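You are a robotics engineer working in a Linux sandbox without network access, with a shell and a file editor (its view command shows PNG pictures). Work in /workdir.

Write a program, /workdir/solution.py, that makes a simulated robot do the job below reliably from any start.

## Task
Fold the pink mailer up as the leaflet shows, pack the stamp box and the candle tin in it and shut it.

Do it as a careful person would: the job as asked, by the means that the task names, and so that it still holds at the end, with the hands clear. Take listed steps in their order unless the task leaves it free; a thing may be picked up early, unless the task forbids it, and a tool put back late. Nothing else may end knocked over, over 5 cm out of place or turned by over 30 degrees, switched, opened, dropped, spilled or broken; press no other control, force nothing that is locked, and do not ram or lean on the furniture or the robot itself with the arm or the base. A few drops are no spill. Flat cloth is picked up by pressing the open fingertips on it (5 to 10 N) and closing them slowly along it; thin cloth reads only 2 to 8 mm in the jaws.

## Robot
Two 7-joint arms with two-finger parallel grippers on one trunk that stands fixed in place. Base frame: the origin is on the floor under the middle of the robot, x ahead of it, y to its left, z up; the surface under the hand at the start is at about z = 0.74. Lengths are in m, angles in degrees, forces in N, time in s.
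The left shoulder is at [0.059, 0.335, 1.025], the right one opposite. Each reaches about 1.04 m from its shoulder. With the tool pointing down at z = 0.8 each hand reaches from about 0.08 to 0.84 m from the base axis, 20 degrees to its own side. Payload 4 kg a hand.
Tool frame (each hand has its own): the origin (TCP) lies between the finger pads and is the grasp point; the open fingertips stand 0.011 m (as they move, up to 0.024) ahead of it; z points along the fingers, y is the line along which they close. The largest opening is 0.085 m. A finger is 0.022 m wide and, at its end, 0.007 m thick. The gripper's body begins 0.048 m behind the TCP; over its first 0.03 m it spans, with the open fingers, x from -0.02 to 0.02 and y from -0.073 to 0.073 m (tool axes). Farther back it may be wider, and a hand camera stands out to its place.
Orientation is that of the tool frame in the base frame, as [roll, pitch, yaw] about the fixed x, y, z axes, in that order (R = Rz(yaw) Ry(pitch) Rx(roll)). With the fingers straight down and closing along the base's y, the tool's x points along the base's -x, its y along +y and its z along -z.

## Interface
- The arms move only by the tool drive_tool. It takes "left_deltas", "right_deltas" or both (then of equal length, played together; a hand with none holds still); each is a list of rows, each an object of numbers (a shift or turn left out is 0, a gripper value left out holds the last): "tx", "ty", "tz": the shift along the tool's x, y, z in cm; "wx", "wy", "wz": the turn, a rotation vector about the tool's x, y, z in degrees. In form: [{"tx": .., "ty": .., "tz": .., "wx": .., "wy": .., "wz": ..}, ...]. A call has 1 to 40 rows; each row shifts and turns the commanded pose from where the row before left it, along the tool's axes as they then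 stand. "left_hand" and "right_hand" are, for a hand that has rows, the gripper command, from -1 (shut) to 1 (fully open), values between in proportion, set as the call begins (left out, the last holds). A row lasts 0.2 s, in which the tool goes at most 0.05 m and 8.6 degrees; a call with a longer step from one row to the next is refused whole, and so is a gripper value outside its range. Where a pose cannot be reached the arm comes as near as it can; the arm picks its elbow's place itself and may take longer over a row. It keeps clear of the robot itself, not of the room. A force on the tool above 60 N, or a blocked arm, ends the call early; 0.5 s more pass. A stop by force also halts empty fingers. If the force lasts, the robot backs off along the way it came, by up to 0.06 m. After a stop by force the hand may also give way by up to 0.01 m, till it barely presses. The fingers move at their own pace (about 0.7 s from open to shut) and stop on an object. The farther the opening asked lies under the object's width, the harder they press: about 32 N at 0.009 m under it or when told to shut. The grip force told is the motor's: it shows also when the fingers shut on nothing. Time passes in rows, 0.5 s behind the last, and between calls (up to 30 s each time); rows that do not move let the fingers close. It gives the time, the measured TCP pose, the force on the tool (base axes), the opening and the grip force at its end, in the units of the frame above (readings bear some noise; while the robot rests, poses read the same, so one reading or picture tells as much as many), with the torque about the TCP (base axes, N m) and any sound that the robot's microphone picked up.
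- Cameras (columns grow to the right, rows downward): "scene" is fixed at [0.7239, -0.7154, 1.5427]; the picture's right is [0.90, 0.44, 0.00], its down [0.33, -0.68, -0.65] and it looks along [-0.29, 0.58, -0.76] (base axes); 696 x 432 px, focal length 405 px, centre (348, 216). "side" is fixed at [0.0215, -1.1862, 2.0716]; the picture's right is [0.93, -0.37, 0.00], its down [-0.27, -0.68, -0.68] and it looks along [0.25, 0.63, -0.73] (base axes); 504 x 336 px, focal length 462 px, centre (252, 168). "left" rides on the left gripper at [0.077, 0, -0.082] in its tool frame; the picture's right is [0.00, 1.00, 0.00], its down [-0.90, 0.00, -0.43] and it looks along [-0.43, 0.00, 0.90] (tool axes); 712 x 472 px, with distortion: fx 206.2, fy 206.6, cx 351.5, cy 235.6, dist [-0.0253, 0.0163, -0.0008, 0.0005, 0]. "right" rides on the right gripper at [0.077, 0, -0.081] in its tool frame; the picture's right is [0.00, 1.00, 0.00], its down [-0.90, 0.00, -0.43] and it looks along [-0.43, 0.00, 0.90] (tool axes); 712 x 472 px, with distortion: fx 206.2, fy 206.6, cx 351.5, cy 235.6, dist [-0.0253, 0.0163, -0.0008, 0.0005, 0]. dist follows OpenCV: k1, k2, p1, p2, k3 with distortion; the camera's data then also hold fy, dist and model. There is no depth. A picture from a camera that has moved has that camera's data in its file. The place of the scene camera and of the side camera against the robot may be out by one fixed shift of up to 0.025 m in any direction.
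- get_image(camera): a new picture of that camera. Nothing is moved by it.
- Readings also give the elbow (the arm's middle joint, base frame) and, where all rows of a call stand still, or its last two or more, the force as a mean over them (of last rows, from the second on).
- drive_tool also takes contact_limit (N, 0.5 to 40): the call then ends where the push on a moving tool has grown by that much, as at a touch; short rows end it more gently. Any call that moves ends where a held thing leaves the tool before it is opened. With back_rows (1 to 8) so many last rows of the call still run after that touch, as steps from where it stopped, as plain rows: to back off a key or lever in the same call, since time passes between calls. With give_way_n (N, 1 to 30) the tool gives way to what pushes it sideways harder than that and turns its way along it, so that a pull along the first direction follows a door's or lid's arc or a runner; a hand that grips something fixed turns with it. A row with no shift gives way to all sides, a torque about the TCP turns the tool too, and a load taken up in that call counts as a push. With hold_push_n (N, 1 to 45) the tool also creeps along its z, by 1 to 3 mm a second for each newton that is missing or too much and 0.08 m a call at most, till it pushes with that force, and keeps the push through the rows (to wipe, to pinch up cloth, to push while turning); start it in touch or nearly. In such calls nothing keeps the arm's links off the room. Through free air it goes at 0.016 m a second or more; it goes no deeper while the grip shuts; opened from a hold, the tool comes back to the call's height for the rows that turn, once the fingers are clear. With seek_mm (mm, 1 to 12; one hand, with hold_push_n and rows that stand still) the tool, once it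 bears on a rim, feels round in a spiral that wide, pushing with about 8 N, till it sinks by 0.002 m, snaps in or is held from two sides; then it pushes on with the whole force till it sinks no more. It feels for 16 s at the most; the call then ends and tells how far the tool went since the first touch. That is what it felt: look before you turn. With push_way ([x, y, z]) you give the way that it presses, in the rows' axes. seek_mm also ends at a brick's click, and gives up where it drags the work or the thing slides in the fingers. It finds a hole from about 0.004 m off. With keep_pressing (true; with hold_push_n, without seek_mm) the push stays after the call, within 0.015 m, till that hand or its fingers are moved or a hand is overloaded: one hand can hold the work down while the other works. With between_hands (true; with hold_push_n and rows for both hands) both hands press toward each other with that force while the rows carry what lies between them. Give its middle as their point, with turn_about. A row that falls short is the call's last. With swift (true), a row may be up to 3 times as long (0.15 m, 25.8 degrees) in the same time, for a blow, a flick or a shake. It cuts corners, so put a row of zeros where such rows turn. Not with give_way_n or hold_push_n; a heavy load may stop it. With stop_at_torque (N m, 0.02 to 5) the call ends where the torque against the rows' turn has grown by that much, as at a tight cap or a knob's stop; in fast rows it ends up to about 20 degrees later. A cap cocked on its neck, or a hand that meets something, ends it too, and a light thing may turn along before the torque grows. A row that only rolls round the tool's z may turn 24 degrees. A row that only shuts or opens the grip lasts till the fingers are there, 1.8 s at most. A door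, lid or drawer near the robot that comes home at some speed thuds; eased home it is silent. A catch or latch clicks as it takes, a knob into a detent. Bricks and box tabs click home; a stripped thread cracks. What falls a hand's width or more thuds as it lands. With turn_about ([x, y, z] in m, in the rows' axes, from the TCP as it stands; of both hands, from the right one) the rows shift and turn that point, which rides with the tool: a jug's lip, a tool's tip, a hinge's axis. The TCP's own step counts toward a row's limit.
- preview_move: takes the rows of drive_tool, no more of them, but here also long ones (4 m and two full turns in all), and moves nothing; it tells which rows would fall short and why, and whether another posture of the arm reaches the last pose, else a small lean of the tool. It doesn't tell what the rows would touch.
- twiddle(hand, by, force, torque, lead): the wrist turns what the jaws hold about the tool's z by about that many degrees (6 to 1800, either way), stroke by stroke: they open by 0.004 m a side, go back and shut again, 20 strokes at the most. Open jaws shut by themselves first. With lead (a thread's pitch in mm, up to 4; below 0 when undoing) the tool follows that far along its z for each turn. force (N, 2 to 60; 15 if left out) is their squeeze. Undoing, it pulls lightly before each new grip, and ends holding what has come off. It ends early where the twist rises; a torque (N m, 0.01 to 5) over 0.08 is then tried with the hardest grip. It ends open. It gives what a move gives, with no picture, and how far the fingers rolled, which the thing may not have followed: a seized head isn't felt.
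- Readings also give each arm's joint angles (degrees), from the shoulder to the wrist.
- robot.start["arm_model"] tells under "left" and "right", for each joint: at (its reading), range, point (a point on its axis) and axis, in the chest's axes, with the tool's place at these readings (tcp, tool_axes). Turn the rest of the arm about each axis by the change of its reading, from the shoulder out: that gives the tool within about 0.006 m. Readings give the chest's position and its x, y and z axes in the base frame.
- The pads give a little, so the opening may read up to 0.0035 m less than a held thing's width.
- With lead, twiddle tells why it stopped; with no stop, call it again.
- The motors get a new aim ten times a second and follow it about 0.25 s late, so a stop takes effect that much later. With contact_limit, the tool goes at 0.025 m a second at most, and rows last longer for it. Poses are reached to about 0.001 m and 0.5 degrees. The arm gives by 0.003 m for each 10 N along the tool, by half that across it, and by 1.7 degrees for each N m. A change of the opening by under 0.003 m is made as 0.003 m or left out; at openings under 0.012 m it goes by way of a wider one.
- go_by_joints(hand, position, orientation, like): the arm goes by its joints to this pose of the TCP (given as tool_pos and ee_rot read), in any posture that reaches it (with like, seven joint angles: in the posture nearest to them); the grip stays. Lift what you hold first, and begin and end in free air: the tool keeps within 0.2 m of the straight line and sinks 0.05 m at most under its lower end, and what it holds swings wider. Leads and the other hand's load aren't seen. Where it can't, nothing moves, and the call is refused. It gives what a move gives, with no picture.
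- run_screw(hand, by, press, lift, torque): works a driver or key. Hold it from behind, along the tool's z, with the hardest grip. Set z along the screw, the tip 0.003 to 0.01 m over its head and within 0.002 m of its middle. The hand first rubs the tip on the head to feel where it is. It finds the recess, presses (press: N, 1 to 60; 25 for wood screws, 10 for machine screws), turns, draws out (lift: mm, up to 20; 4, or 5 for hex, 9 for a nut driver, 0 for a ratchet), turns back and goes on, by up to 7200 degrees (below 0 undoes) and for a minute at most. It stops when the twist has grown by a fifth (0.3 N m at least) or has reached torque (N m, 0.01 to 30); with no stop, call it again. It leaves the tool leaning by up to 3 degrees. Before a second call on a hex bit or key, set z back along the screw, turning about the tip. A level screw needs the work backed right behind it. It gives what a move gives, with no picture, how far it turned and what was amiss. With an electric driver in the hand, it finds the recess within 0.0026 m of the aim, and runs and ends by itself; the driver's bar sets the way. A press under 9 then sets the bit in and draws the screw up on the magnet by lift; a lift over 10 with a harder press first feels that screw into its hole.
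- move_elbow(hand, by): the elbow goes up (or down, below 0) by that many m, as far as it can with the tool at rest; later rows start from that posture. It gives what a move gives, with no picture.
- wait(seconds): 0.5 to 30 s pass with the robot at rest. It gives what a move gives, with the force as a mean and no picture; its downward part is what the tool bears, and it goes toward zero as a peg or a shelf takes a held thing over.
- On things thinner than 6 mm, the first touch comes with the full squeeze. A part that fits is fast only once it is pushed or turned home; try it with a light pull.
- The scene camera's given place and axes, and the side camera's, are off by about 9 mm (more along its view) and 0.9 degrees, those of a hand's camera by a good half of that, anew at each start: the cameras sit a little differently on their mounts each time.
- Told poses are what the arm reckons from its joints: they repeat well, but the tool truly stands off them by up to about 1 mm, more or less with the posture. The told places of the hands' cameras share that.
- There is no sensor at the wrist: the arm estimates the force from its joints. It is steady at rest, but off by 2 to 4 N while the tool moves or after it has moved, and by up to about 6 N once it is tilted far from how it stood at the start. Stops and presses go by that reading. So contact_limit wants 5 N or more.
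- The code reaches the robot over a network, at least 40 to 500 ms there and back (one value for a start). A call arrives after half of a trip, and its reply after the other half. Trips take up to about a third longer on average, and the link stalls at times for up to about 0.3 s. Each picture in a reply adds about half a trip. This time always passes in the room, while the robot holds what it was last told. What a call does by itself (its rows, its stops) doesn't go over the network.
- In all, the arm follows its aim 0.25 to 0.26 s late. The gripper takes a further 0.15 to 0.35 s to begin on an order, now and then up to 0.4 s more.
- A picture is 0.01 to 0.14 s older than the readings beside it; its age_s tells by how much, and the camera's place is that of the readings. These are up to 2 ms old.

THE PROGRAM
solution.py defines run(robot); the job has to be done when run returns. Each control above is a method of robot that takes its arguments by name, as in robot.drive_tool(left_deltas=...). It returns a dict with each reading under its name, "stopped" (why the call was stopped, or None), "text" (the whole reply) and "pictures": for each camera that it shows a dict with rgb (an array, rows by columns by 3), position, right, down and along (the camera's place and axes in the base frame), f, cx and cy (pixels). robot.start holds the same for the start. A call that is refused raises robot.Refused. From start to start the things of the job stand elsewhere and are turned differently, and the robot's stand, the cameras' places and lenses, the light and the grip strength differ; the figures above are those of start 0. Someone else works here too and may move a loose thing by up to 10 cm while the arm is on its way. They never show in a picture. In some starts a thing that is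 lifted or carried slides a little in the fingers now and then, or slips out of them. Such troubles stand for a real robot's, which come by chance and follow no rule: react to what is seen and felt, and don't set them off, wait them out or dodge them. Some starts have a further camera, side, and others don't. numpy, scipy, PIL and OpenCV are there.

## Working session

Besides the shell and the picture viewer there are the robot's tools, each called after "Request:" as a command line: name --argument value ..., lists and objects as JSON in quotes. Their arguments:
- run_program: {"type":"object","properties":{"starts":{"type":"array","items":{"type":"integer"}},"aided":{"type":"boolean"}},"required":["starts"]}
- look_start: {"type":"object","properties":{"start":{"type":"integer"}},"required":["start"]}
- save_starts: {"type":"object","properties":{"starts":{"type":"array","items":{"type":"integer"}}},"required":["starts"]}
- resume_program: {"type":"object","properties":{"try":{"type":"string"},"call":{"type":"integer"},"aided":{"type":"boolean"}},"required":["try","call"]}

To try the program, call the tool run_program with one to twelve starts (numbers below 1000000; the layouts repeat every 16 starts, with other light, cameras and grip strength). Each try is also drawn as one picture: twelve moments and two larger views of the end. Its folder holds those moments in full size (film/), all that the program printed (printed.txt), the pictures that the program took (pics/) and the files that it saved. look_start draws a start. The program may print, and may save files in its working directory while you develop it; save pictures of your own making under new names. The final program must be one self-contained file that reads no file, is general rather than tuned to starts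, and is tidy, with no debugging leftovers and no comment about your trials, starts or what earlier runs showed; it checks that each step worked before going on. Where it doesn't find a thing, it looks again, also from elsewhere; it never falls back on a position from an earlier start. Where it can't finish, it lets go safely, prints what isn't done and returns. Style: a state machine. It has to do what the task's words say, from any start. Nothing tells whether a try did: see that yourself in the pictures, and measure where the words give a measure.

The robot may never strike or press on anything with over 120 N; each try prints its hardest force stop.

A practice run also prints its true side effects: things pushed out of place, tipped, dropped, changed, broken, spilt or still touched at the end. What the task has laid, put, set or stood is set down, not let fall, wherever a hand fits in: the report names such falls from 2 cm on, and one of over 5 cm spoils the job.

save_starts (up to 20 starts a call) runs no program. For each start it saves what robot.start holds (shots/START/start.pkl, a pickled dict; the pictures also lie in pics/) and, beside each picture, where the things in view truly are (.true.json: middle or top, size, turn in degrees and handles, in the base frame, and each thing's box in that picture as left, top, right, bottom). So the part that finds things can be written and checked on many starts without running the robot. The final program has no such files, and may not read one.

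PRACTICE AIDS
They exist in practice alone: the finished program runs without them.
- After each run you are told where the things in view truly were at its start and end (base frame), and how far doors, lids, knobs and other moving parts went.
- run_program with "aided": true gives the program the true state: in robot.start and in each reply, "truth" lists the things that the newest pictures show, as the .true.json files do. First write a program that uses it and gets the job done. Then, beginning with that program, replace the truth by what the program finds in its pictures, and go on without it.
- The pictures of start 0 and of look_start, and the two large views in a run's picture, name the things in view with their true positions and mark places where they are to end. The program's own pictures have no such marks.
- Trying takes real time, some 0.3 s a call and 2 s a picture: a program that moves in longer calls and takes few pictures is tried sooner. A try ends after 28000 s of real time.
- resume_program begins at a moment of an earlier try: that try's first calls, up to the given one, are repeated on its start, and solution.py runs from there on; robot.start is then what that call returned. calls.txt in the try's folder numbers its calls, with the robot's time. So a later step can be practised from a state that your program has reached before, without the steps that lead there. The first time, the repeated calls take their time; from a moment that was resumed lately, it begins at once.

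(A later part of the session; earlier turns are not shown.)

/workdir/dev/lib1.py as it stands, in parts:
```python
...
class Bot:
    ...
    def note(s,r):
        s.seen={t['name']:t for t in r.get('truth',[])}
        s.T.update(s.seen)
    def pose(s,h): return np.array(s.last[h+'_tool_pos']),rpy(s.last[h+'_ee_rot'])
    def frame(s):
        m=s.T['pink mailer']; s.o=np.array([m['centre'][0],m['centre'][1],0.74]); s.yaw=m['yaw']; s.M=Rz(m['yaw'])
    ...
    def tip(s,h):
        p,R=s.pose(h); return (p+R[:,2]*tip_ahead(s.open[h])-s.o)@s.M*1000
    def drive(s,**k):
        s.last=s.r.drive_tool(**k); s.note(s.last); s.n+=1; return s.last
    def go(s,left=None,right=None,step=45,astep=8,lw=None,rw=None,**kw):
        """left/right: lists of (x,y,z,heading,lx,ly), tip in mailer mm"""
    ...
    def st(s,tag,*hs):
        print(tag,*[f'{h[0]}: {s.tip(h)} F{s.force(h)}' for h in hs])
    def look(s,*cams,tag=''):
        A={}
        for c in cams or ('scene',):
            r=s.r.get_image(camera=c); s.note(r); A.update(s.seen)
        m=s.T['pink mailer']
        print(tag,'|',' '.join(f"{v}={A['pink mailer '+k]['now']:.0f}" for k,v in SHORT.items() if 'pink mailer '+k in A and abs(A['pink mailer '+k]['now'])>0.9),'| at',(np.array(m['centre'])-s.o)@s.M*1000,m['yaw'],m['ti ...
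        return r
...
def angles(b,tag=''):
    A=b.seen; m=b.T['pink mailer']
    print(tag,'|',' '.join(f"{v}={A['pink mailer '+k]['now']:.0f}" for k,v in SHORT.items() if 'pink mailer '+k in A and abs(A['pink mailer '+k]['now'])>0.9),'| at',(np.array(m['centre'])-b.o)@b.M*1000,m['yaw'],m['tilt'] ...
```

Request:
run_program --starts '[7]' --aided true

```text
start 7: the program ran to its end; ended at 76 s after 45 calls; force stops 0; side effects: order box is still touched; picture: runs/008_start7/film.png
truly, at the start (base frame, m): pink mailer middle [0.481, 0.04, 0.741], turned -74.0 degrees; stamp box middle [0.653, -0.24, 0.751], turned 98.0 degrees; pink mailer inside top [0.485, 0.042, 0.743], turned -74.0 degrees; candle tin middle [0.374, 0.282, 0.753], turned 38.0 degrees; pink mailer left inner wall middle [0.426, 0.226, 0.741], turned to -0.0 degrees (shut 90.0, open 0.0); pink mailer left wall top middle [0.436, 0.194, 0.741], turned to -0.0 degrees (shut 90.0, open 0.0); pink mailer left back ear middle [0.527, 0.171, 0.741], turned to 0.0 degrees (shut 90.0, open 0.0); pink mailer left outer wall middle [0.446, 0.16, 0.741], turned to -0.0 degrees (shut 90.0, open 0.0); pink mailer left lid wing middle [0.609, 0.187, 0.741], turned to 0.0 degrees (shut 90.0, open 0.0); pink mailer left front ear middle [0.371, 0.126, 0.741], turned to -0.0 degrees (shut 90.0, open 0.0); pink mailer back wall middle [0.56, 0.064, 0.741], turned to -0.0 degrees (shut 90.0, open 0.0); pink mailer lid middle [0.639, 0.087, 0.741], turned to -0.0 degrees (shut 90.0, open 0.0); pink mailer tuck flap middle [0.713, 0.109, 0.741], turned to -0.0 degrees (shut 90.0, open 0.0); pink mailer front wall middle [0.401, 0.017, 0.741], turned to 0.0 degrees (shut 90.0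, open 0.0)
truly, at the end (base frame, m): pink mailer middle [0.483, 0.037, 0.741], turned -73.0 degrees; stamp box middle [0.653, -0.24, 0.751], turned 98.0 degrees; pink mailer inside top [0.487, 0.038, 0.743], turned -73.0 degrees; candle tin middle [0.374, 0.282, 0.753], turned 38.0 degrees; pink mailer back wall middle [0.563, 0.061, 0.742], turned to 0.0 degrees (shut 90.0, open 0.0); pink mailer front wall middle [0.404, 0.013, 0.742], turned to 0.5 degrees (shut 90.0, open 0.0); pink mailer left back ear middle [0.529, 0.168, 0.742], turned to 0.0 degrees (shut 90.0, open 0.0); pink mailer left outer wall middle [0.447, 0.157, 0.742], turned to 0.0 degrees (shut 90.0, open 0.0); pink mailer right front ear middle [0.437, -0.094, 0.742], turned to 0.0 degrees (shut 90.0, open 0.0); pink mailer lid middle [0.64, 0.084, 0.742], turned to -0.0 degrees (shut 90.0, open 0.0); pink mailer left wall top middle [0.437, 0.19, 0.742], turned to -0.0 degrees (shut 90.0, open 0.0); pink mailer left front ear middle [0.372, 0.121, 0.742], turned to 0.0 degrees (shut 90.0, open 0.0); pink mailer right back ear middle [0.593, -0.048, 0.742], turned to 0.0 degrees (shut 90.0, open 0.0); pink mailer left lid wing middle [0.61, 0.184, 0.742], turned to 0.0 degrees (shut 90.0, open 0.0); pink mailer right outer wall middle [0.519, -0.083, 0.742], turned to 0.0 degrees (shut 90.0, open 0.0); pink mailer left inner wall middle [0.427, 0.222, 0.742], turned to -0.0 degrees (shut 90.0, open 0.0)
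truly, parts that move: pink mailer left inner wall turns from 90 (shut) to 0 (open) degrees: -0 at the start, -0 to -0 on the way, -0 at the end; pink mailer left wall top turns from 90 (shut) to 0 (open) degrees: -0 at the start, -0 to -0 on the way, -0 at the end; pink mailer left back ear turns from 90 (shut) to 0 (open) degrees: 0 at the start, 0 to 0 on the way, 0 at the end; pink mailer left outer wall turns from 90 (shut) to 0 (open) degrees: -0 at the start, -0 to -0 on the way, 0 at the end; pink mailer left lid wing turns from 90 (shut) to 0 (open) degrees: 0 at the start, 0 to 0 on the way, 0 at the end; pink mailer left front ear turns from 90 (shut) to 0 (open) degrees: -0 at the start, -0 to -0 on the way, 0 at the end; pink mailer back wall turns from 90 (shut) to 0 (open) degrees: -0 at the start, -0 to -0 on the way, 0 at the end; pink mailer lid turns from 90 (shut) to 0 (open) degrees: -0 at the start, -0 to -0 on the way, -0 at the end
 |  | at [0. 0. 1.] -74.0 0
touch l: [-19.5  29.1   6.7] F[ 0.1 -0.8  2.2]
hold l: [-17.9  29.5   5.3] F[-11.7  -0.7  30.4]
touch r: [  39.8 -135.9   -0.1] F[-0.9  0.7  1.9]
edge r: [  40.  -124.9   -0.2] F[-0.6 -3.5  2.9]
a1 r: [  40.3 -124.8    0.1] F[-0.8 -3.4  1.3]
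 |  | at [1.2 0.7 1. ] -74.0 0
a2 r: [  40.3 -124.8    0.2] F[-0.1 -2.8  1.1]
 |  | at [1.2 0.7 1. ] -74.0 0
a4 r: [  40.5 -124.6    2.5] F[ 0.4 -2.4  0.4]
 | F=2 | at [1.2 0.7 1. ] -74.0 0
a8 r: [  40.  -122.3    8.5] F[0.  0.7 1.5]
 |  | at [2.2 0.4 1. ] -74.0 0
a15 r: [  40.4 -120.5   15.3] F[-0.2  0.9  1.7]
 |  | at [2.2 0.4 1. ] -74.0 0
 |  | at [2.2 0.4 1. ] -74.0 0
touch r: [  40.1 -134.6   -0.1] F[-0.6  0.8  0.1]
edge r: [  40.4 -124.6   -0.2] F[-0.5 -8.7  3.1]
a1 r: [  40.4 -124.6   -0.2] F[-0.5 -8.5  2.8]
 |  | at [2.2 0.4 1. ] -74.0 0
a2 r: [  40.6 -124.5   -0.2] F[-0.5 -8.   0.7]
 |  | at [2.2 0.4 1. ] -74.0 0
a4 r: [  40.5 -124.5    1.9] F[ 0.6 -6.7 -1.8]
 | F=3 | at [2.2 0.4 1. ] -74.0 0
a8 r: [  40.6 -124.1    6.5] F[ 1.  -6.7 -1.3]
 | F=6 | at [2.2 0.4 1. ] -74.0 0
a15 r: [  40.9 -122.5   12.5] F[ 2.8 -7.2 -1.7]
 | F=12 | at [2.2 0.4 1. ] -73.0 0
touch r: [  39.9 -135.4   -0.2] F[-1.  -1.   1.4]
edge r: [  40.6 -119.1   -0.2] F[-0.4 -2.5  2.3]
a1 r: [  40.1 -119.    -0.1] F[ 0.2 -2.5  0.5]
 |  | at [3.4 1.1 1. ] -73.0 0
a2 r: [  39.9 -118.8    0.7] F[-0.8 -2.7  0.5]
 |  | at [3.4 1.1 1. ] -73.0 0
a4 r: [  40.1 -118.8    3. ] F[-1.4 -2.9  0.1]
 | F=3 | at [3.4 1.1 1. ] -73.0 0
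a8 r: [  39.6 -117.5    8.3] F[-0.9 -1.5  0.4]
 | F=1 | at [3.4 1.1 1. ] -73.0 0
a15 r: [  39.8 -116.1   16. ] F[-0.4 -0.7  0.6]
 | F=1 | at [3.4 1.1 1. ] -73.0 0
 | F=1 | at [3.4 1.1 1. ] -73.0 0
touch r: [  40.1 -133.1   -0.3] F[-0.3 -0.   1.9]
edge r: [  39.8 -118.9   -0.3] F[ 0.1 -3.9  3.6]
a1 r: [  39.8 -118.8   -0. ] F[-0.2 -3.6  0.9]
 |  | at [3.4 1.1 1. ] -73.0 0
a2 r: [  39.8 -118.7    0.2] F[-0.3 -3.7  0.9]
 | F=1 | at [3.4 1.1 1. ] -73.0 0
a4 r: [  40.1 -118.6    2.8] F[-0.2 -3.7  0.7]
 | F=3 | at [3.4 1.1 1. ] -73.0 0
a8 r: [  40.2 -118.3    6.6] F[-0.1 -3.2  0.1]
 | F=6 | at [3.4 1.1 1. ] -73.0 0
a15 r: [  40.  -114.7   15.5] F[-0.4 -0.2  2.5]
 |  | at [3.4 1.1 1. ] -73.0 0
```

```bash
cd /workdir
cat dev/lib1.py > solution.py; cat >> solution.py <<'E'
def run(robot):
    b=Bot(robot); b.frame()
    L=(180,-30,10); R=(-90,0,0)
    b.go(left=[(-200,0,250,180,0,0)],right=[(150,-100,200,-90,0,0)],lw=0,rw=0)
    b.look('scene','left','right')
    b.go(left=[(-50,30,100,*L),(-50,30,10,*L)],right=[(40,-140,80,*R)])
    b.go(left=[(-50,30,-5,*L)],contact_limit=6,step=2); b.st('touch','left')
    b.drive(left_deltas=[{}]*3,hold_push_n=35,keep_pressing=True); b.st('hold','left')
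    b.cmd['left']=b.pose('left')
    X=40
    b.go(right=[(X,-135,30,*R),(X,-135,8,*R)])
    b.go(right=[(X,-135,-5,*R)],contact_limit=6,step=1); b.st('touch','right')
    z=b.tip('right')[2]
    def P(a,pen=0,dz=0):
        t=np.radians(a)
        if a<=90: return (X,-51.5-11-(63-pen)*np.cos(t)-1.3*np.sin(t),z+(63-pen)*np.sin(t)-dz,*R)
        return (X,-51.5-11-52*np.cos(t)-1.3*np.sin(t),z+1.3+52*np.sin(t)-1.3*np.cos(t),*R)
    b.go(right=[P(0,5)],step=3); b.st('edge','right')
    for a,pen,dz in [(10,5,0),(20,5,0),(30,4,0),(40,3,1),(50,2,3),(60,0,6)]:
        b.go(right=[P(a,pen,dz)],step=3); b.st(f'a{a}','right'); angles(b)
    b.look('right','left')
    for a,w in [(90,0),(90,10),(110,0),(130,0),(150,0),(150,10)]:
        b.go(right=[P(70,0,10),P(90,0,10)]+[P(t) for t in range(100,a+1,10)],step=6); b.st(f'a{a}','right'); angles(b)
        if w: robot.wait(seconds=w)
        b.go(right=[P(t) for t in range(a,91,-10)]+[P(90,0,10),P(60,0,10),P(30,-3,12)],step=10); b.st('rel','right');angles(b,'rel')
        b.note(robot.wait(seconds=5)); angles(b,'5s')
E
```

```text
(no output)
```

Request:
run_program --starts '[7]' --aided true

```text
start 7: the program ran to its end; ended at 127 s after 38 calls; force stops 0; side effects: order box is still touched; picture: runs/009_start7/film.png
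truly, at the start (base frame, m): pink mailer middle [0.481, 0.04, 0.741], turned -74.0 degrees; stamp box middle [0.653, -0.24, 0.751], turned 98.0 degrees; pink mailer inside top [0.485, 0.042, 0.743], turned -74.0 degrees; candle tin middle [0.374, 0.282, 0.753], turned 38.0 degrees; pink mailer left inner wall middle [0.426, 0.226, 0.741], turned to -0.0 degrees (shut 90.0, open 0.0); pink mailer left wall top middle [0.436, 0.194, 0.741], turned to -0.0 degrees (shut 90.0, open 0.0); pink mailer left back ear middle [0.527, 0.171, 0.741], turned to 0.0 degrees (shut 90.0, open 0.0); pink mailer left outer wall middle [0.446, 0.16, 0.741], turned to -0.0 degrees (shut 90.0, open 0.0); pink mailer left lid wing middle [0.609, 0.187, 0.741], turned to 0.0 degrees (shut 90.0, open 0.0); pink mailer left front ear middle [0.371, 0.126, 0.741], turned to -0.0 degrees (shut 90.0, open 0.0); pink mailer back wall middle [0.56, 0.064, 0.741], turned to -0.0 degrees (shut 90.0, open 0.0); pink mailer lid middle [0.639, 0.087, 0.741], turned to -0.0 degrees (shut 90.0, open 0.0); pink mailer tuck flap middle [0.713, 0.109, 0.741], turned to -0.0 degrees (shut 90.0, open 0.0); pink mailer front wall middle [0.401, 0.017, 0.741], turned to 0.0 degrees (shut 90.0, open 0.0)
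truly, at the end (base frame, m): pink mailer middle [0.485, 0.032, 0.741], turned -73.0 degrees; stamp box middle [0.653, -0.24, 0.751], turned 98.0 degrees; pink mailer inside top [0.489, 0.034, 0.743], turned -73.0 degrees; candle tin middle [0.374, 0.282, 0.753], turned 38.0 degrees; pink mailer front wall middle [0.406, 0.008, 0.742], turned to 0.7 degrees (shut 90.0, open 0.0); pink mailer left back ear middle [0.53, 0.164, 0.742], turned to 0.0 degrees (shut 90.0, open 0.0); pink mailer left outer wall middle [0.449, 0.152, 0.741], turned to 0.0 degrees (shut 90.0, open 0.0); pink mailer back wall middle [0.565, 0.057, 0.742], turned to 0.0 degrees (shut 90.0, open 0.0); pink mailer right front ear middle [0.44, -0.099, 0.742], turned to 0.0 degrees (shut 90.0, open 0.0); pink mailer left wall top middle [0.439, 0.185, 0.742], turned to -0.0 degrees (shut 90.0, open 0.0); pink mailer left front ear middle [0.374, 0.116, 0.742], turned to -0.0 degrees (shut 90.0, open 0.0); pink mailer left lid wing middle [0.612, 0.181, 0.742], turned to 0.0 degrees (shut 90.0, open 0.0); pink mailer left inner wall middle [0.429, 0.218, 0.742], turned to -0.0 degrees (shut 90.0, open 0.0); pink mailer lid middle [0.643, 0.08, 0.742], turned to -0.0 degrees (shut 90.0, open 0.0); pink mailer right outer wall middle [0.522, -0.087, 0.742], turned to 0.0 degrees (shut 90.0, open 0.0); pink mailer right wall top middle [0.532, -0.121, 0.742], turned to -0.0 degrees (shut 90.0, open 0.0)
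truly, parts that move: pink mailer left inner wall turns from 90 (shut) to 0 (open) degrees: -0 at the start, -0 to -0 on the way, -0 at the end; pink mailer left wall top turns from 90 (shut) to 0 (open) degrees: -0 at the start, -0 to -0 on the way, -0 at the end; pink mailer left back ear turns from 90 (shut) to 0 (open) degrees: 0 at the start, 0 to 0 on the way, 0 at the end; pink mailer left outer wall turns from 90 (shut) to 0 (open) degrees: -0 at the start, -0 to -0 on the way, 0 at the end; pink mailer left lid wing turns from 90 (shut) to 0 (open) degrees: 0 at the start, 0 to 0 on the way, 0 at the end; pink mailer left front ear turns from 90 (shut) to 0 (open) degrees: -0 at the start, -0 to -0 on the way, -0 at the end; pink mailer back wall turns from 90 (shut) to 0 (open) degrees: -0 at the start, -0 to -0 on the way, 0 at the end; pink mailer lid turns from 90 (shut) to 0 (open) degrees: -0 at the start, -0 to -0 on the way, -0 at the end
 |  | at [0. 0. 1.] -74.0 0
touch l: [-49.7  29.4   8.1] F[ 1.2 -0.5  2.1]
hold l: [-45.4  30.1   7. ] F[-10.8  -1.1  31.4]
touch r: [  40.1 -134.4   -0.3] F[-1.  -0.5  1.1]
edge r: [  40.6 -124.4   -0. ] F[ 0.8 -5.1  2.8]
a10 r: [  40.  -119.1    9.7] F[0.1 0.3 1.5]
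 |  | at [4.7 1.8 1. ] -73.0 0
a20 r: [  40.  -116.6   19.6] F[-1.1  0.7 -0.5]
 |  | at [4.7 1.8 1. ] -73.0 0
a30 r: [  40.5 -113.6   28.8] F[-0.3  0.6 -0.1]
 |  | at [4.7 1.8 1. ] -73.0 0
a40 r: [  40.6 -109.    37. ] F[-0.7  0.2 -0.3]
 |  | at [4.7 1.8 1. ] -73.0 0
a50 r: [  40.3 -102.7   42.7] F[-0.2  1.   0.8]
 |  | at [4.7 1.8 1. ] -73.0 0
a60 r: [ 40.3 -95.4  47.9] F[-1.5  0.2  0.1]
 |  | at [4.7 1.8 1. ] -73.0 0
 |  | at [4.7 1.8 1. ] -73.0 0
a90 r: [ 40.4 -63.5  51.8] F[-0.8  0.9  1.6]
 |  | at [5.6 1.5 1. ] -73.0 0
rel r: [  40.2 -119.2   19.1] F[ 0.2 -0.6  0.6]
rel |  | at [5.6 1.5 1. ] -73.0 0
5s |  | at [5.9 2.5 1. ] -73.0 0
a90 r: [ 40.7 -63.1  51.3] F[-0.5 -0.5  1.4]
 |  | at [5.9 2.5 1. ] -73.0 0
rel r: [  40.5 -119.2   18.7] F[-0.2  1.   2. ]
rel |  | at [6.9 2.2 1. ] -73.0 0
5s |  | at [6.9 2.2 1. ] -73.0 0
a110 r: [ 40.6 -43.8  48.4] F[-0.6 -0.4  1. ]
 |  | at [6.9 2.2 1. ] -73.0 0
rel r: [  40.6 -118.6   18.6] F[-0.9 -0.8  1.5]
rel |  | at [6.9 2.2 1. ] -73.0 0
5s |  | at [6.9 2.2 1. ] -73.0 0
a130 r: [ 40.7 -27.9  39.5] F[-0.9  0.5  2.5]
 |  | at [6.9 2.2 1. ] -73.0 0
rel r: [  40.6 -118.4   18.2] F[-0.1  0.3  0.3]
rel |  | at [6.9 2.2 1. ] -73.0 0
5s |  | at [7.8 1.9 1. ] -73.0 0
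a150 r: [ 40.4 -15.5  25.5] F[-0.  -0.1  1.8]
 |  | at [7.8 1.9 1. ] -73.0 0
rel r: [  41.  -118.    17.8] F[0.4 0.8 2.1]
rel |  | at [7.8 1.9 1. ] -73.0 0
5s |  | at [7.8 1.9 1. ] -73.0 0
a150 r: [ 40.7 -15.4  25.1] F[-1.2 -0.6  1.9]
 |  | at [7.8 1.9 1. ] -73.0 0
rel r: [  40.9 -117.4   17.3] F[ 0.3 -0.4  1. ]
rel |  | at [7.8 1.9 1. ] -73.0 0
5s |  | at [8.8 1.6 1. ] -73.0 0
```

```bash
cd /workdir; cat >> dev/lib1.py <<'E'
def press(b,h,way,n,keep=False,rows=3):
    R=b.pose(h)[1]; w=[float(v) for v in R.T@b.M@np.array(way,float)]
    k=dict(keep_pressing=True) if keep else {}
    r=b.drive(**{h+'_deltas':[{}]*rows},hold_push_n=n,push_way=w,**k); b.cmd[h]=b.pose(h)
    if r['stopped']: print('STOP',r['stopped'])
def sync(b,*hs):
    for h in hs or ('left','right'): b.cmd[h]=b.pose(h)
E
cat dev/lib1.py > solution.py; cat >> solution.py <<'E'
def run(robot):
    b=Bot(robot); b.frame()
    L=(180,-30,10); R=(-90,0,0)
    b.go(left=[(-200,0,250,180,0,0)],right=[(150,-100,200,-90,0,0)],lw=0,rw=0)
    b.look('scene','left','right')
    b.go(left=[(-50,30,100,*L),(-50,30,12,*L)],right=[(40,-140,80,*R)]); sync(b)
    press(b,'left',(0,0,-1),30,True); b.st('hold','left'); print(b.last['time'])
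    X=40
    b.go(right=[(X,-131,30,*R),(X,-131,6,*R)]); sync(b,'right')
    b.go(right=[(X,-131,-5,*R)],contact_limit=6,step=1); b.st('touch','right')
    z=b.tip('right')[2]
    press(b,'right',(0,1,0),10); b.st('edge','right'); print(b.last['time'])
    y0=b.tip('right')[1]
    def P(a,pen=0,dz=0):
        t=np.radians(a)
        if a<=90: return (X,y0+63-(63-pen)*np.cos(t)-1.3*np.sin(t),z+(63)*np.sin(t)-dz,*R)
        return (X,y0+63-52*np.cos(t)-1.3*np.sin(t),z+1.3+52*np.sin(t)-1.3*np.cos(t),*R)
    for a,pen,dz in [(5,0,0),(10,0,0),(20,0,1),(30,0,2),(40,-1,3),(50,-3,5),(60,-6,8)]:
        b.go(right=[P(a,pen,dz)],step=3); b.st(f'a{a}','right'); angles(b)
    b.look('right','left'); sync(b,'right')
    if b.T['pink mailer front wall']['now']<30: return
    for a,w in [(90,0),(90,10),(110,0),(130,0),(150,0),(150,10)]:
        b.go(right=[P(70,0,10),P(90,0,10)]+[P(t) for t in range(100,a+1,10)],step=6); b.st(f'a{a}','right'); angles(b)
        if w: robot.wait(seconds=w)
        b.go(right=[P(t) for t in range(a,91,-10)]+[P(90,0,10),P(60,0,10),P(30,-3,12)],step=10);angles(b,'rel')
        b.note(robot.wait(seconds=5)); angles(b,'5s')
E
```

```text
(no output)
```

Request:
run_program --starts '[7]' --aided true

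```text
start 7: the program ran to its end; ended at 26 s after 18 calls; force stops 0; side effects: order box is still touched; picture: runs/010_start7/film.png
truly, at the start (base frame, m): pink mailer middle [0.481, 0.04, 0.741], turned -74.0 degrees; stamp box middle [0.653, -0.24, 0.751], turned 98.0 degrees; pink mailer inside top [0.485, 0.042, 0.743], turned -74.0 degrees; candle tin middle [0.374, 0.282, 0.753], turned 38.0 degrees; pink mailer left inner wall middle [0.426, 0.226, 0.741], turned to -0.0 degrees (shut 90.0, open 0.0); pink mailer left wall top middle [0.436, 0.194, 0.741], turned to -0.0 degrees (shut 90.0, open 0.0); pink mailer left back ear middle [0.527, 0.171, 0.741], turned to 0.0 degrees (shut 90.0, open 0.0); pink mailer left outer wall middle [0.446, 0.16, 0.741], turned to -0.0 degrees (shut 90.0, open 0.0); pink mailer left lid wing middle [0.609, 0.187, 0.741], turned to 0.0 degrees (shut 90.0, open 0.0); pink mailer left front ear middle [0.371, 0.126, 0.741], turned to -0.0 degrees (shut 90.0, open 0.0); pink mailer back wall middle [0.56, 0.064, 0.741], turned to -0.0 degrees (shut 90.0, open 0.0); pink mailer lid middle [0.639, 0.087, 0.741], turned to -0.0 degrees (shut 90.0, open 0.0); pink mailer tuck flap middle [0.713, 0.109, 0.741], turned to -0.0 degrees (shut 90.0, open 0.0); pink mailer front wall middle [0.401, 0.017, 0.741], turned to 0.0 degrees (shut 90.0, open 0.0)
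truly, at the end (base frame, m): pink mailer middle [0.484, 0.04, 0.741], turned -72.0 degrees; stamp box middle [0.653, -0.24, 0.751], turned 98.0 degrees; pink mailer inside top [0.488, 0.041, 0.743], turned -72.0 degrees; candle tin middle [0.374, 0.282, 0.753], turned 38.0 degrees; pink mailer left back ear middle [0.527, 0.172, 0.742], turned to 0.0 degrees (shut 90.0, open 0.0); pink mailer left outer wall middle [0.446, 0.159, 0.741], turned to 0.0 degrees (shut 90.0, open 0.0); pink mailer front wall middle [0.405, 0.015, 0.742], turned to 0.7 degrees (shut 90.0, open 0.0); pink mailer back wall middle [0.563, 0.066, 0.742], turned to 0.0 degrees (shut 90.0, open 0.0); pink mailer right front ear middle [0.441, -0.092, 0.742], turned to 0.0 degrees (shut 90.0, open 0.0); pink mailer left wall top middle [0.435, 0.192, 0.742], turned to -0.0 degrees (shut 90.0, open 0.0); pink mailer left front ear middle [0.372, 0.122, 0.742], turned to 0.0 degrees (shut 90.0, open 0.0); pink mailer left inner wall middle [0.425, 0.225, 0.742], turned to -0.0 degrees (shut 90.0, open 0.0); pink mailer left lid wing middle [0.608, 0.19, 0.742], turned to 0.0 degrees (shut 90.0, open 0.0); pink mailer lid middle [0.641, 0.091, 0.742], turned to -0.0 degrees (shut 90.0, open 0.0); pink mailer right outer wall middle [0.522, -0.079, 0.742], turned to 0.0 degrees (shut 90.0, open 0.0); pink mailer right wall top middle [0.533, -0.112, 0.742], turned to -0.0 degrees (shut 90.0, open 0.0)
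truly, parts that move: pink mailer left inner wall turns from 90 (shut) to 0 (open) degrees: -0 at the start, -0 to -0 on the way, -0 at the end; pink mailer left wall top turns from 90 (shut) to 0 (open) degrees: -0 at the start, -0 to -0 on the way, -0 at the end; pink mailer left back ear turns from 90 (shut) to 0 (open) degrees: 0 at the start, 0 to 0 on the way, 0 at the end; pink mailer left outer wall turns from 90 (shut) to 0 (open) degrees: -0 at the start, -0 to -0 on the way, 0 at the end; pink mailer left lid wing turns from 90 (shut) to 0 (open) degrees: 0 at the start, 0 to 0 on the way, 0 at the end; pink mailer left front ear turns from 90 (shut) to 0 (open) degrees: -0 at the start, -0 to -0 on the way, 0 at the end; pink mailer back wall turns from 90 (shut) to 0 (open) degrees: -0 at the start, -0 to -0 on the way, 0 at the end; pink mailer lid turns from 90 (shut) to 0 (open) degrees: -0 at the start, -0 to -0 on the way, -0 at the end
 |  | at [0. 0. 1.] -74.0 0
hold l: [-49.3  28.9   7.5] F[-2.4 -3.4 23.6]
11.5
touch r: [  39.4 -131.1   -0.4] F[0.6 0.6 1. ]
edge r: [  40.2 -123.1   -0.1] F[ 0.9 -9.1  2.6]
16.6
a5 r: [  40.6 -121.9    3.1] F[ 1.3 -6.2  1.4]
 | F=3 | at [0.6 1.9 1. ] -73.0 0
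a10 r: [  39.4 -117.5   10.3] F[-0.4  0.5  1.5]
 |  | at [0.8 2.9 1. ] -72.0 0
a20 r: [  38.6 -114.8   20.2] F[0.1 1.1 1.9]
 |  | at [0.8 2.9 1. ] -72.0 0
a30 r: [  39.3 -110.8   28.6] F[-0.9  0.8  1.9]
 |  | at [0.8 2.9 1. ] -72.0 0
a40 r: [  38.7 -105.2   37.8] F[-1.3 -0.2  0.6]
 |  | at [0.8 2.9 1. ] -72.0 0
a50 r: [ 39.8 -98.8  42.5] F[-1.4 -1.2 -0.1]
 |  | at [0.8 2.9 1. ] -72.0 0
a60 r: [ 39.  -91.6  46.1] F[-1.5  0.   0.2]
 |  | at [0.8 2.9 1. ] -72.0 0
 |  | at [0.8 2.9 1. ] -72.0 0
```

```bash
cd /workdir; python3 - <<'E'
s=open('solution.py').read()
s=s.replace("X=40","X=-40").replace("right=[(40,-140,80","right=[(-40,-140,80").replace("-1),30,True","-1),40,True")
s=s.replace("""    for a,pen,dz in [(5,0,0),(10,0,0),(20,0,1),(30,0,2),(40,-1,3),(50,-3,5),(60,-6,8)]:
        b.go(right=[P(a,pen,dz)],step=3); b.st(f'a{a}','right'); angles(b)
""","""    for path in ([(5,0,0),(10,0,0),(15,0,0.5)],[(20,0,1),(30,0,2)],[(40,-1,3),(50,-3,5),(60,-6,8)]):
        b.go(right=[P(*a) for a in path],step=3); b.st(path[-1],'right'); angles(b)
    X=60
    b.go(right=[P(60,-6,8)])
""")
open('solution.py','w').write(s)
E
```

```text
(no output)
```

Request:
run_program --starts '[7]' --aided true

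```text
start 7: the program ran to its end; ended at 26 s after 15 calls; force stops 0; side effects: order box is still touched; picture: runs/011_start7/film.png
truly, at the start (base frame, m): pink mailer middle [0.481, 0.04, 0.741], turned -74.0 degrees; stamp box middle [0.653, -0.24, 0.751], turned 98.0 degrees; pink mailer inside top [0.485, 0.042, 0.743], turned -74.0 degrees; candle tin middle [0.374, 0.282, 0.753], turned 38.0 degrees; pink mailer left inner wall middle [0.426, 0.226, 0.741], turned to -0.0 degrees (shut 90.0, open 0.0); pink mailer left wall top middle [0.436, 0.194, 0.741], turned to -0.0 degrees (shut 90.0, open 0.0); pink mailer left back ear middle [0.527, 0.171, 0.741], turned to 0.0 degrees (shut 90.0, open 0.0); pink mailer left outer wall middle [0.446, 0.16, 0.741], turned to -0.0 degrees (shut 90.0, open 0.0); pink mailer left lid wing middle [0.609, 0.187, 0.741], turned to 0.0 degrees (shut 90.0, open 0.0); pink mailer left front ear middle [0.371, 0.126, 0.741], turned to -0.0 degrees (shut 90.0, open 0.0); pink mailer back wall middle [0.56, 0.064, 0.741], turned to -0.0 degrees (shut 90.0, open 0.0); pink mailer lid middle [0.639, 0.087, 0.741], turned to -0.0 degrees (shut 90.0, open 0.0); pink mailer tuck flap middle [0.713, 0.109, 0.741], turned to -0.0 degrees (shut 90.0, open 0.0); pink mailer front wall middle [0.401, 0.017, 0.741], turned to 0.0 degrees (shut 90.0, open 0.0)
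truly, at the end (base frame, m): pink mailer middle [0.482, 0.04, 0.741], turned -74.0 degrees; stamp box middle [0.653, -0.24, 0.751], turned 98.0 degrees; pink mailer inside top [0.485, 0.041, 0.743], turned -74.0 degrees; candle tin middle [0.374, 0.282, 0.753], turned 38.0 degrees; pink mailer left back ear middle [0.528, 0.171, 0.742], turned to 0.0 degrees (shut 90.0, open 0.0); pink mailer left outer wall middle [0.446, 0.16, 0.742], turned to 0.0 degrees (shut 90.0, open 0.0); pink mailer back wall middle [0.561, 0.064, 0.742], turned to 0.0 degrees (shut 90.0, open 0.0); pink mailer right front ear middle [0.435, -0.091, 0.742], turned to 0.0 degrees (shut 90.0, open 0.0); pink mailer front wall middle [0.402, 0.017, 0.742], turned to 0.0 degrees (shut 90.0, open 0.0); pink mailer left wall top middle [0.436, 0.194, 0.742], turned to -0.0 degrees (shut 90.0, open 0.0); pink mailer left front ear middle [0.371, 0.125, 0.742], turned to 0.0 degrees (shut 90.0, open 0.0); pink mailer right outer wall middle [0.517, -0.08, 0.742], turned to 0.0 degrees (shut 90.0, open 0.0); pink mailer left inner wall middle [0.427, 0.226, 0.742], turned to -0.0 degrees (shut 90.0, open 0.0); pink mailer left lid wing middle [0.609, 0.188, 0.742], turned to 0.0 degrees (shut 90.0, open 0.0); pink mailer lid middle [0.639, 0.087, 0.742], turned to -0.0 degrees (shut 90.0, open 0.0); pink mailer right wall top middle [0.527, -0.113, 0.742], turned to -0.0 degrees (shut 90.0, open 0.0)
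truly, parts that move: pink mailer left inner wall turns from 90 (shut) to 0 (open) degrees: -0 at the start, -0 to -0 on the way, -0 at the end; pink mailer left wall top turns from 90 (shut) to 0 (open) degrees: -0 at the start, -0 to -0 on the way, -0 at the end; pink mailer left back ear turns from 90 (shut) to 0 (open) degrees: 0 at the start, 0 to 0 on the way, 0 at the end; pink mailer left outer wall turns from 90 (shut) to 0 (open) degrees: -0 at the start, -0 to -0 on the way, 0 at the end; pink mailer left lid wing turns from 90 (shut) to 0 (open) degrees: 0 at the start, 0 to 0 on the way, 0 at the end; pink mailer left front ear turns from 90 (shut) to 0 (open) degrees: -0 at the start, -0 to -0 on the way, 0 at the end; pink mailer back wall turns from 90 (shut) to 0 (open) degrees: -0 at the start, -0 to -0 on the way, 0 at the end; pink mailer lid turns from 90 (shut) to 0 (open) degrees: -0 at the start, -0 to -0 on the way, -0 at the end
 |  | at [0. 0. 1.] -74.0 0
hold l: [-49.6  29.    7.4] F[-4.  -3.9 26. ]
11.7
touch r: [ -39.8 -131.1   -0.1] F[-0.5  0.7  0.3]
edge r: [ -40.2 -125.6   -0.1] F[ 0.3 -8.9  2.3]
17.0
(15, 0, 0.5) r: [ -39.8 -124.2   12.4] F[ 0.3 -6.9 -0.9]
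 | F=12 | at [0. 0. 1.] -74.0 0
(30, 0, 2) r: [ -39.6 -113.    29.3] F[-1.4 -0.   1.9]
 |  | at [0. 0. 1.] -74.0 0
(60, -6, 8) r: [-39.3 -93.9  46.7] F[-1.   0.2 -0.3]
 |  | at [0. 0. 1.] -74.0 0
 |  | at [0.3 1.  1. ] -74.0 0
```

```bash
cd /workdir; cat dev/lib1.py > solution.py; cat >> solution.py <<'E'
def run(robot):
    b=Bot(robot); b.frame()
    L=(180,-30,10); R=(-90,0,0)
    b.go(left=[(-200,0,250,180,0,0)],right=[(150,-100,200,-90,0,0)],lw=0,rw=0)
    b.look('scene','left','right')
    b.go(left=[(-50,30,100,*L),(-50,30,12,*L)],right=[(-40,-140,80,*R)]); sync(b)
    press(b,'left',(0,0,-1),40,True,8); b.st('hold','left'); print(b.last['time'])
    X=-40
    b.go(right=[(X,-131,30,*R),(X,-131,6,*R)]); sync(b,'right'); b.st('air','right')
    b.go(right=[(X,-131,-5,*R)],contact_limit=6,step=1); b.st('touch','right')
    z=b.tip('right')[2]
    press(b,'right',(0,1,0),16); b.st('edge','right'); print(b.last['time'])
    y0=b.tip('right')[1]
    def P(a,pen=0,dz=0):
        t=np.radians(a)
        if a<=90: return (X,y0-8+63-(63-pen)*np.cos(t)-1.3*np.sin(t),z+(63-pen)*np.sin(t)-dz,*R)
    for path in ([(5,8),(10,8)],[(15,8)],[(20,8)],[(25,8)],[(30,8)],[(40,7)],[(50,5)],[(60,2,3)]):
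        b.go(right=[P(*a) for a in path],step=3); b.st(path[-1],'right'); angles(b)
        if path[0][0]==15: b.look('right','left')
    sync(b,'right')
    def P(a,pen=0,dz=0):
        t=np.radians(a)
        if a<=90: return (X,y0+63-(63-pen)*np.cos(t)-1.3*np.sin(t),z+(63)*np.sin(t)-dz,*R)
        return (X,y0+63-52*np.cos(t)-1.3*np.sin(t),z+1.3+52*np.sin(t)-1.3*np.cos(t),*R)
    if b.T['pink mailer front wall']['now']<30: return
    b.go(right=[P(65,0,10)],step=5)
    X=60
    b.go(right=[P(65,0,10)],step=20)
    for a,w in [(90,0),(90,10),(110,0),(130,0),(150,0),(150,10)]:
        b.go(right=[P(70,0,10),P(90,0,10)]+[P(t) for t in range(100,a+1,10)],step=6); b.st(f'a{a}','right'); angles(b)
        if w: robot.wait(seconds=w)
        b.go(right=[P(t) for t in range(a,91,-10)]+[P(90,0,10),P(60,0,10),P(30,-3,12)],step=10);angles(b,'rel')
        b.note(robot.wait(seconds=5)); angles(b,'5s')
E
```

```text
(no output)
```

Request:
run_program --starts '[7]' --aided true

```text
start 7: the program ran to its end; ended at 28 s after 19 calls; force stops 0; side effects: order box is still touched; picture: runs/012_start7/film.png
truly, at the start (base frame, m): pink mailer middle [0.481, 0.04, 0.741], turned -74.0 degrees; stamp box middle [0.653, -0.24, 0.751], turned 98.0 degrees; pink mailer inside top [0.485, 0.042, 0.743], turned -74.0 degrees; candle tin middle [0.374, 0.282, 0.753], turned 38.0 degrees; pink mailer left inner wall middle [0.426, 0.226, 0.741], turned to -0.0 degrees (shut 90.0, open 0.0); pink mailer left wall top middle [0.436, 0.194, 0.741], turned to -0.0 degrees (shut 90.0, open 0.0); pink mailer left back ear middle [0.527, 0.171, 0.741], turned to 0.0 degrees (shut 90.0, open 0.0); pink mailer left outer wall middle [0.446, 0.16,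 0.741], turned to -0.0 degrees (shut 90.0, open 0.0); pink mailer left lid wing middle [0.609, 0.187, 0.741], turned to 0.0 degrees (shut 90.0, open 0.0); pink mailer left front ear middle [0.371, 0.126, 0.741], turned to -0.0 degrees (shut 90.0, open 0.0); pink mailer back wall middle [0.56, 0.064, 0.741], turned to -0.0 degrees (shut 90.0, open 0.0); pink mailer lid middle [0.639, 0.087, 0.741], turned to -0.0 degrees (shut 90.0, open 0.0); pink mailer tuck flap middle [0.713, 0.109, 0.741], turned to -0.0 degrees (shut 90.0, open 0.0); pink mailer front wall middle [0.401, 0.017, 0.741], turned to 0.0 degrees (shut 90.0, open 0.0)
truly, at the end (base frame, m): pink mailer middle [0.483, 0.04, 0.741], turned -73.0 degrees; stamp box middle [0.653, -0.24, 0.751], turned 98.0 degrees; pink mailer inside top [0.487, 0.041, 0.743], turned -73.0 degrees; candle tin middle [0.374, 0.282, 0.753], turned 38.0 degrees; pink mailer left back ear middle [0.529, 0.171, 0.742], turned to 0.0 degrees (shut 90.0, open 0.0); pink mailer left outer wall middle [0.447, 0.16, 0.742], turned to 0.0 degrees (shut 90.0, open 0.0); pink mailer back wall middle [0.563, 0.064, 0.742], turned to 0.0 degrees (shut 90.0, open 0.0); pink mailer front wall middle [0.404, 0.016, 0.742], turned to 0.0 degrees (shut 90.0, open 0.0); pink mailer left front ear middle [0.373, 0.124, 0.742], turned to 0.0 degrees (shut 90.0, open 0.0); pink mailer left wall top middle [0.437, 0.193, 0.742], turned to -0.0 degrees (shut 90.0, open 0.0); pink mailer left inner wall middle [0.427, 0.226, 0.742], turned to -0.0 degrees (shut 90.0, open 0.0); pink mailer left lid wing middle [0.61, 0.188, 0.742], turned to 0.0 degrees (shut 90.0, open 0.0); pink mailer lid middle [0.641, 0.087, 0.742], turned to -0.0 degrees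 (shut 90.0, open 0.0); pink mailer right front ear middle [0.437, -0.091, 0.742], turned to 0.0 degrees (shut 90.0, open 0.0); pink mailer right back ear middle [0.594, -0.044, 0.742], turned to 0.0 degrees (shut 90.0, open 0.0); pink mailer right outer wall middle [0.519, -0.08, 0.742], turned to 0.0 degrees (shut 90.0, open 0.0)
truly, parts that move: pink mailer left inner wall turns from 90 (shut) to 0 (open) degrees: -0 at the start, -0 to -0 on the way, -0 at the end; pink mailer left wall top turns from 90 (shut) to 0 (open) degrees: -0 at the start, -0 to -0 on the way, -0 at the end; pink mailer left back ear turns from 90 (shut) to 0 (open) degrees: 0 at the start, 0 to 0 on the way, 0 at the end; pink mailer left outer wall turns from 90 (shut) to 0 (open) degrees: -0 at the start, -0 to -0 on the way, 0 at the end; pink mailer left lid wing turns from 90 (shut) to 0 (open) degrees: 0 at the start, 0 to 0 on the way, 0 at the end; pink mailer left front ear turns from 90 (shut) to 0 (open) degrees: -0 at the start, -0 to -0 on the way, 0 at the end; pink mailer back wall turns from 90 (shut) to 0 (open) degrees: -0 at the start, -0 to -0 on the way, 0 at the end; pink mailer lid turns from 90 (shut) to 0 (open) degrees: -0 at the start, -0 to -0 on the way, -0 at the end
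 |  | at [0. 0. 1.] -74.0 0
hold l: [-49.4  28.5   7.3] F[-7.4 -6.1 39.3]
12.7
air r: [ -39.9 -130.7    6. ] F[-0.3 -1.1  2. ]
touch r: [ -40.6 -131.7   -0.2] F[ 0.4 -0.8  0.9]
edge r: [ -40.9 -125.3   -0.2] F[  0.6 -10.6   4.8]
17.9
(10, 8) r: [ -39.9 -123.6    6.9] F[-1.2 -5.4 -1.4]
 | F=6 | at [0.3 1.  1. ] -73.0 0
(15, 8) r: [ -39.8 -122.8   10.6] F[ 0.  -6.5 -1.9]
 | F=10 | at [0.6 1.9 1. ] -73.0 0
 | F=10 | at [0.6 1.9 1. ] -73.0 0
(20, 8) r: [ -39.3 -116.    18.7] F[-0.3  1.6  1.4]
 |  | at [0.6 1.9 1. ] -73.0 0
(25, 8) r: [ -39.6 -114.5   23. ] F[-1.   0.8 -0.2]
 |  | at [0.6 1.9 1. ] -73.0 0
(30, 8) r: [ -39.1 -112.3   27.6] F[-0.6  0.5 -0.4]
 |  | at [0.6 1.9 1. ] -73.0 0
(40, 7) r: [ -39.4 -108.3   35.9] F[-0.8  0.  -0.2]
 |  | at [0.6 1.9 1. ] -73.0 0
(50, 5) r: [ -39.1 -101.8   44. ] F[-1.   1.7  1. ]
 |  | at [0.6 1.9 1. ] -73.0 0
(60, 2, 3) r: [-39.6 -95.8  49.3] F[-1.5  0.5  0.4]
 |  | at [0.6 1.9 1. ] -73.0 0
```

```bash
cd /workdir; python3 - <<'E'
s=open('solution.py').read()
s=s.replace("""press(b,'right',(0,1,0),16); b.st('edge','right'); print(b.last['time'])
    y0=b.tip('right')[1]""","""y0=-125.4; b.go(right=[(X,y0+11,z,*R)],step=4); b.st('edge','right','left'); angles(b)""")
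s=s.replace("y0-8+63-(63-pen)","y0+63-(63-pen)")
s=s.replace("([(5,8),(10,8)],[(15,8)],[(20,8)],[(25,8)],[(30,8)],[(40,7)],[(50,5)],[(60,2,3)])","([(5,11),(10,11)],[(15,11)],[(20,11)],[(25,11)],[(30,11)],[(40,10)],[(50,9)],[(60,8)],[(70,6)])")
s=s.replace("        if path[0][0]==15: b.look('right','left')\n","")
s=s.replace("""    sync(b,'right')
    def P(a,pen=0,dz=0):""","""    b.go(right=[P(60,0),P(40,-4),P(30,-10)],step=5); angles(b,'released'); b.look('right','left')
    sync(b,'right')
    def P(a,pen=0,dz=0):""")
s=s.replace("""['now']<30: return
    b.go(right=[P(65,0,10)],step=5)""","""['now']<15: return
    a0=b.T['pink mailer front wall']['now']
    b.go(right=[P(a0,-6,12),P(a0,0,12),P(a0+10,0,12),P(65,0,12)],step=5)""")
open('solution.py','w').write(s)
E
```

```text
(no output)
```

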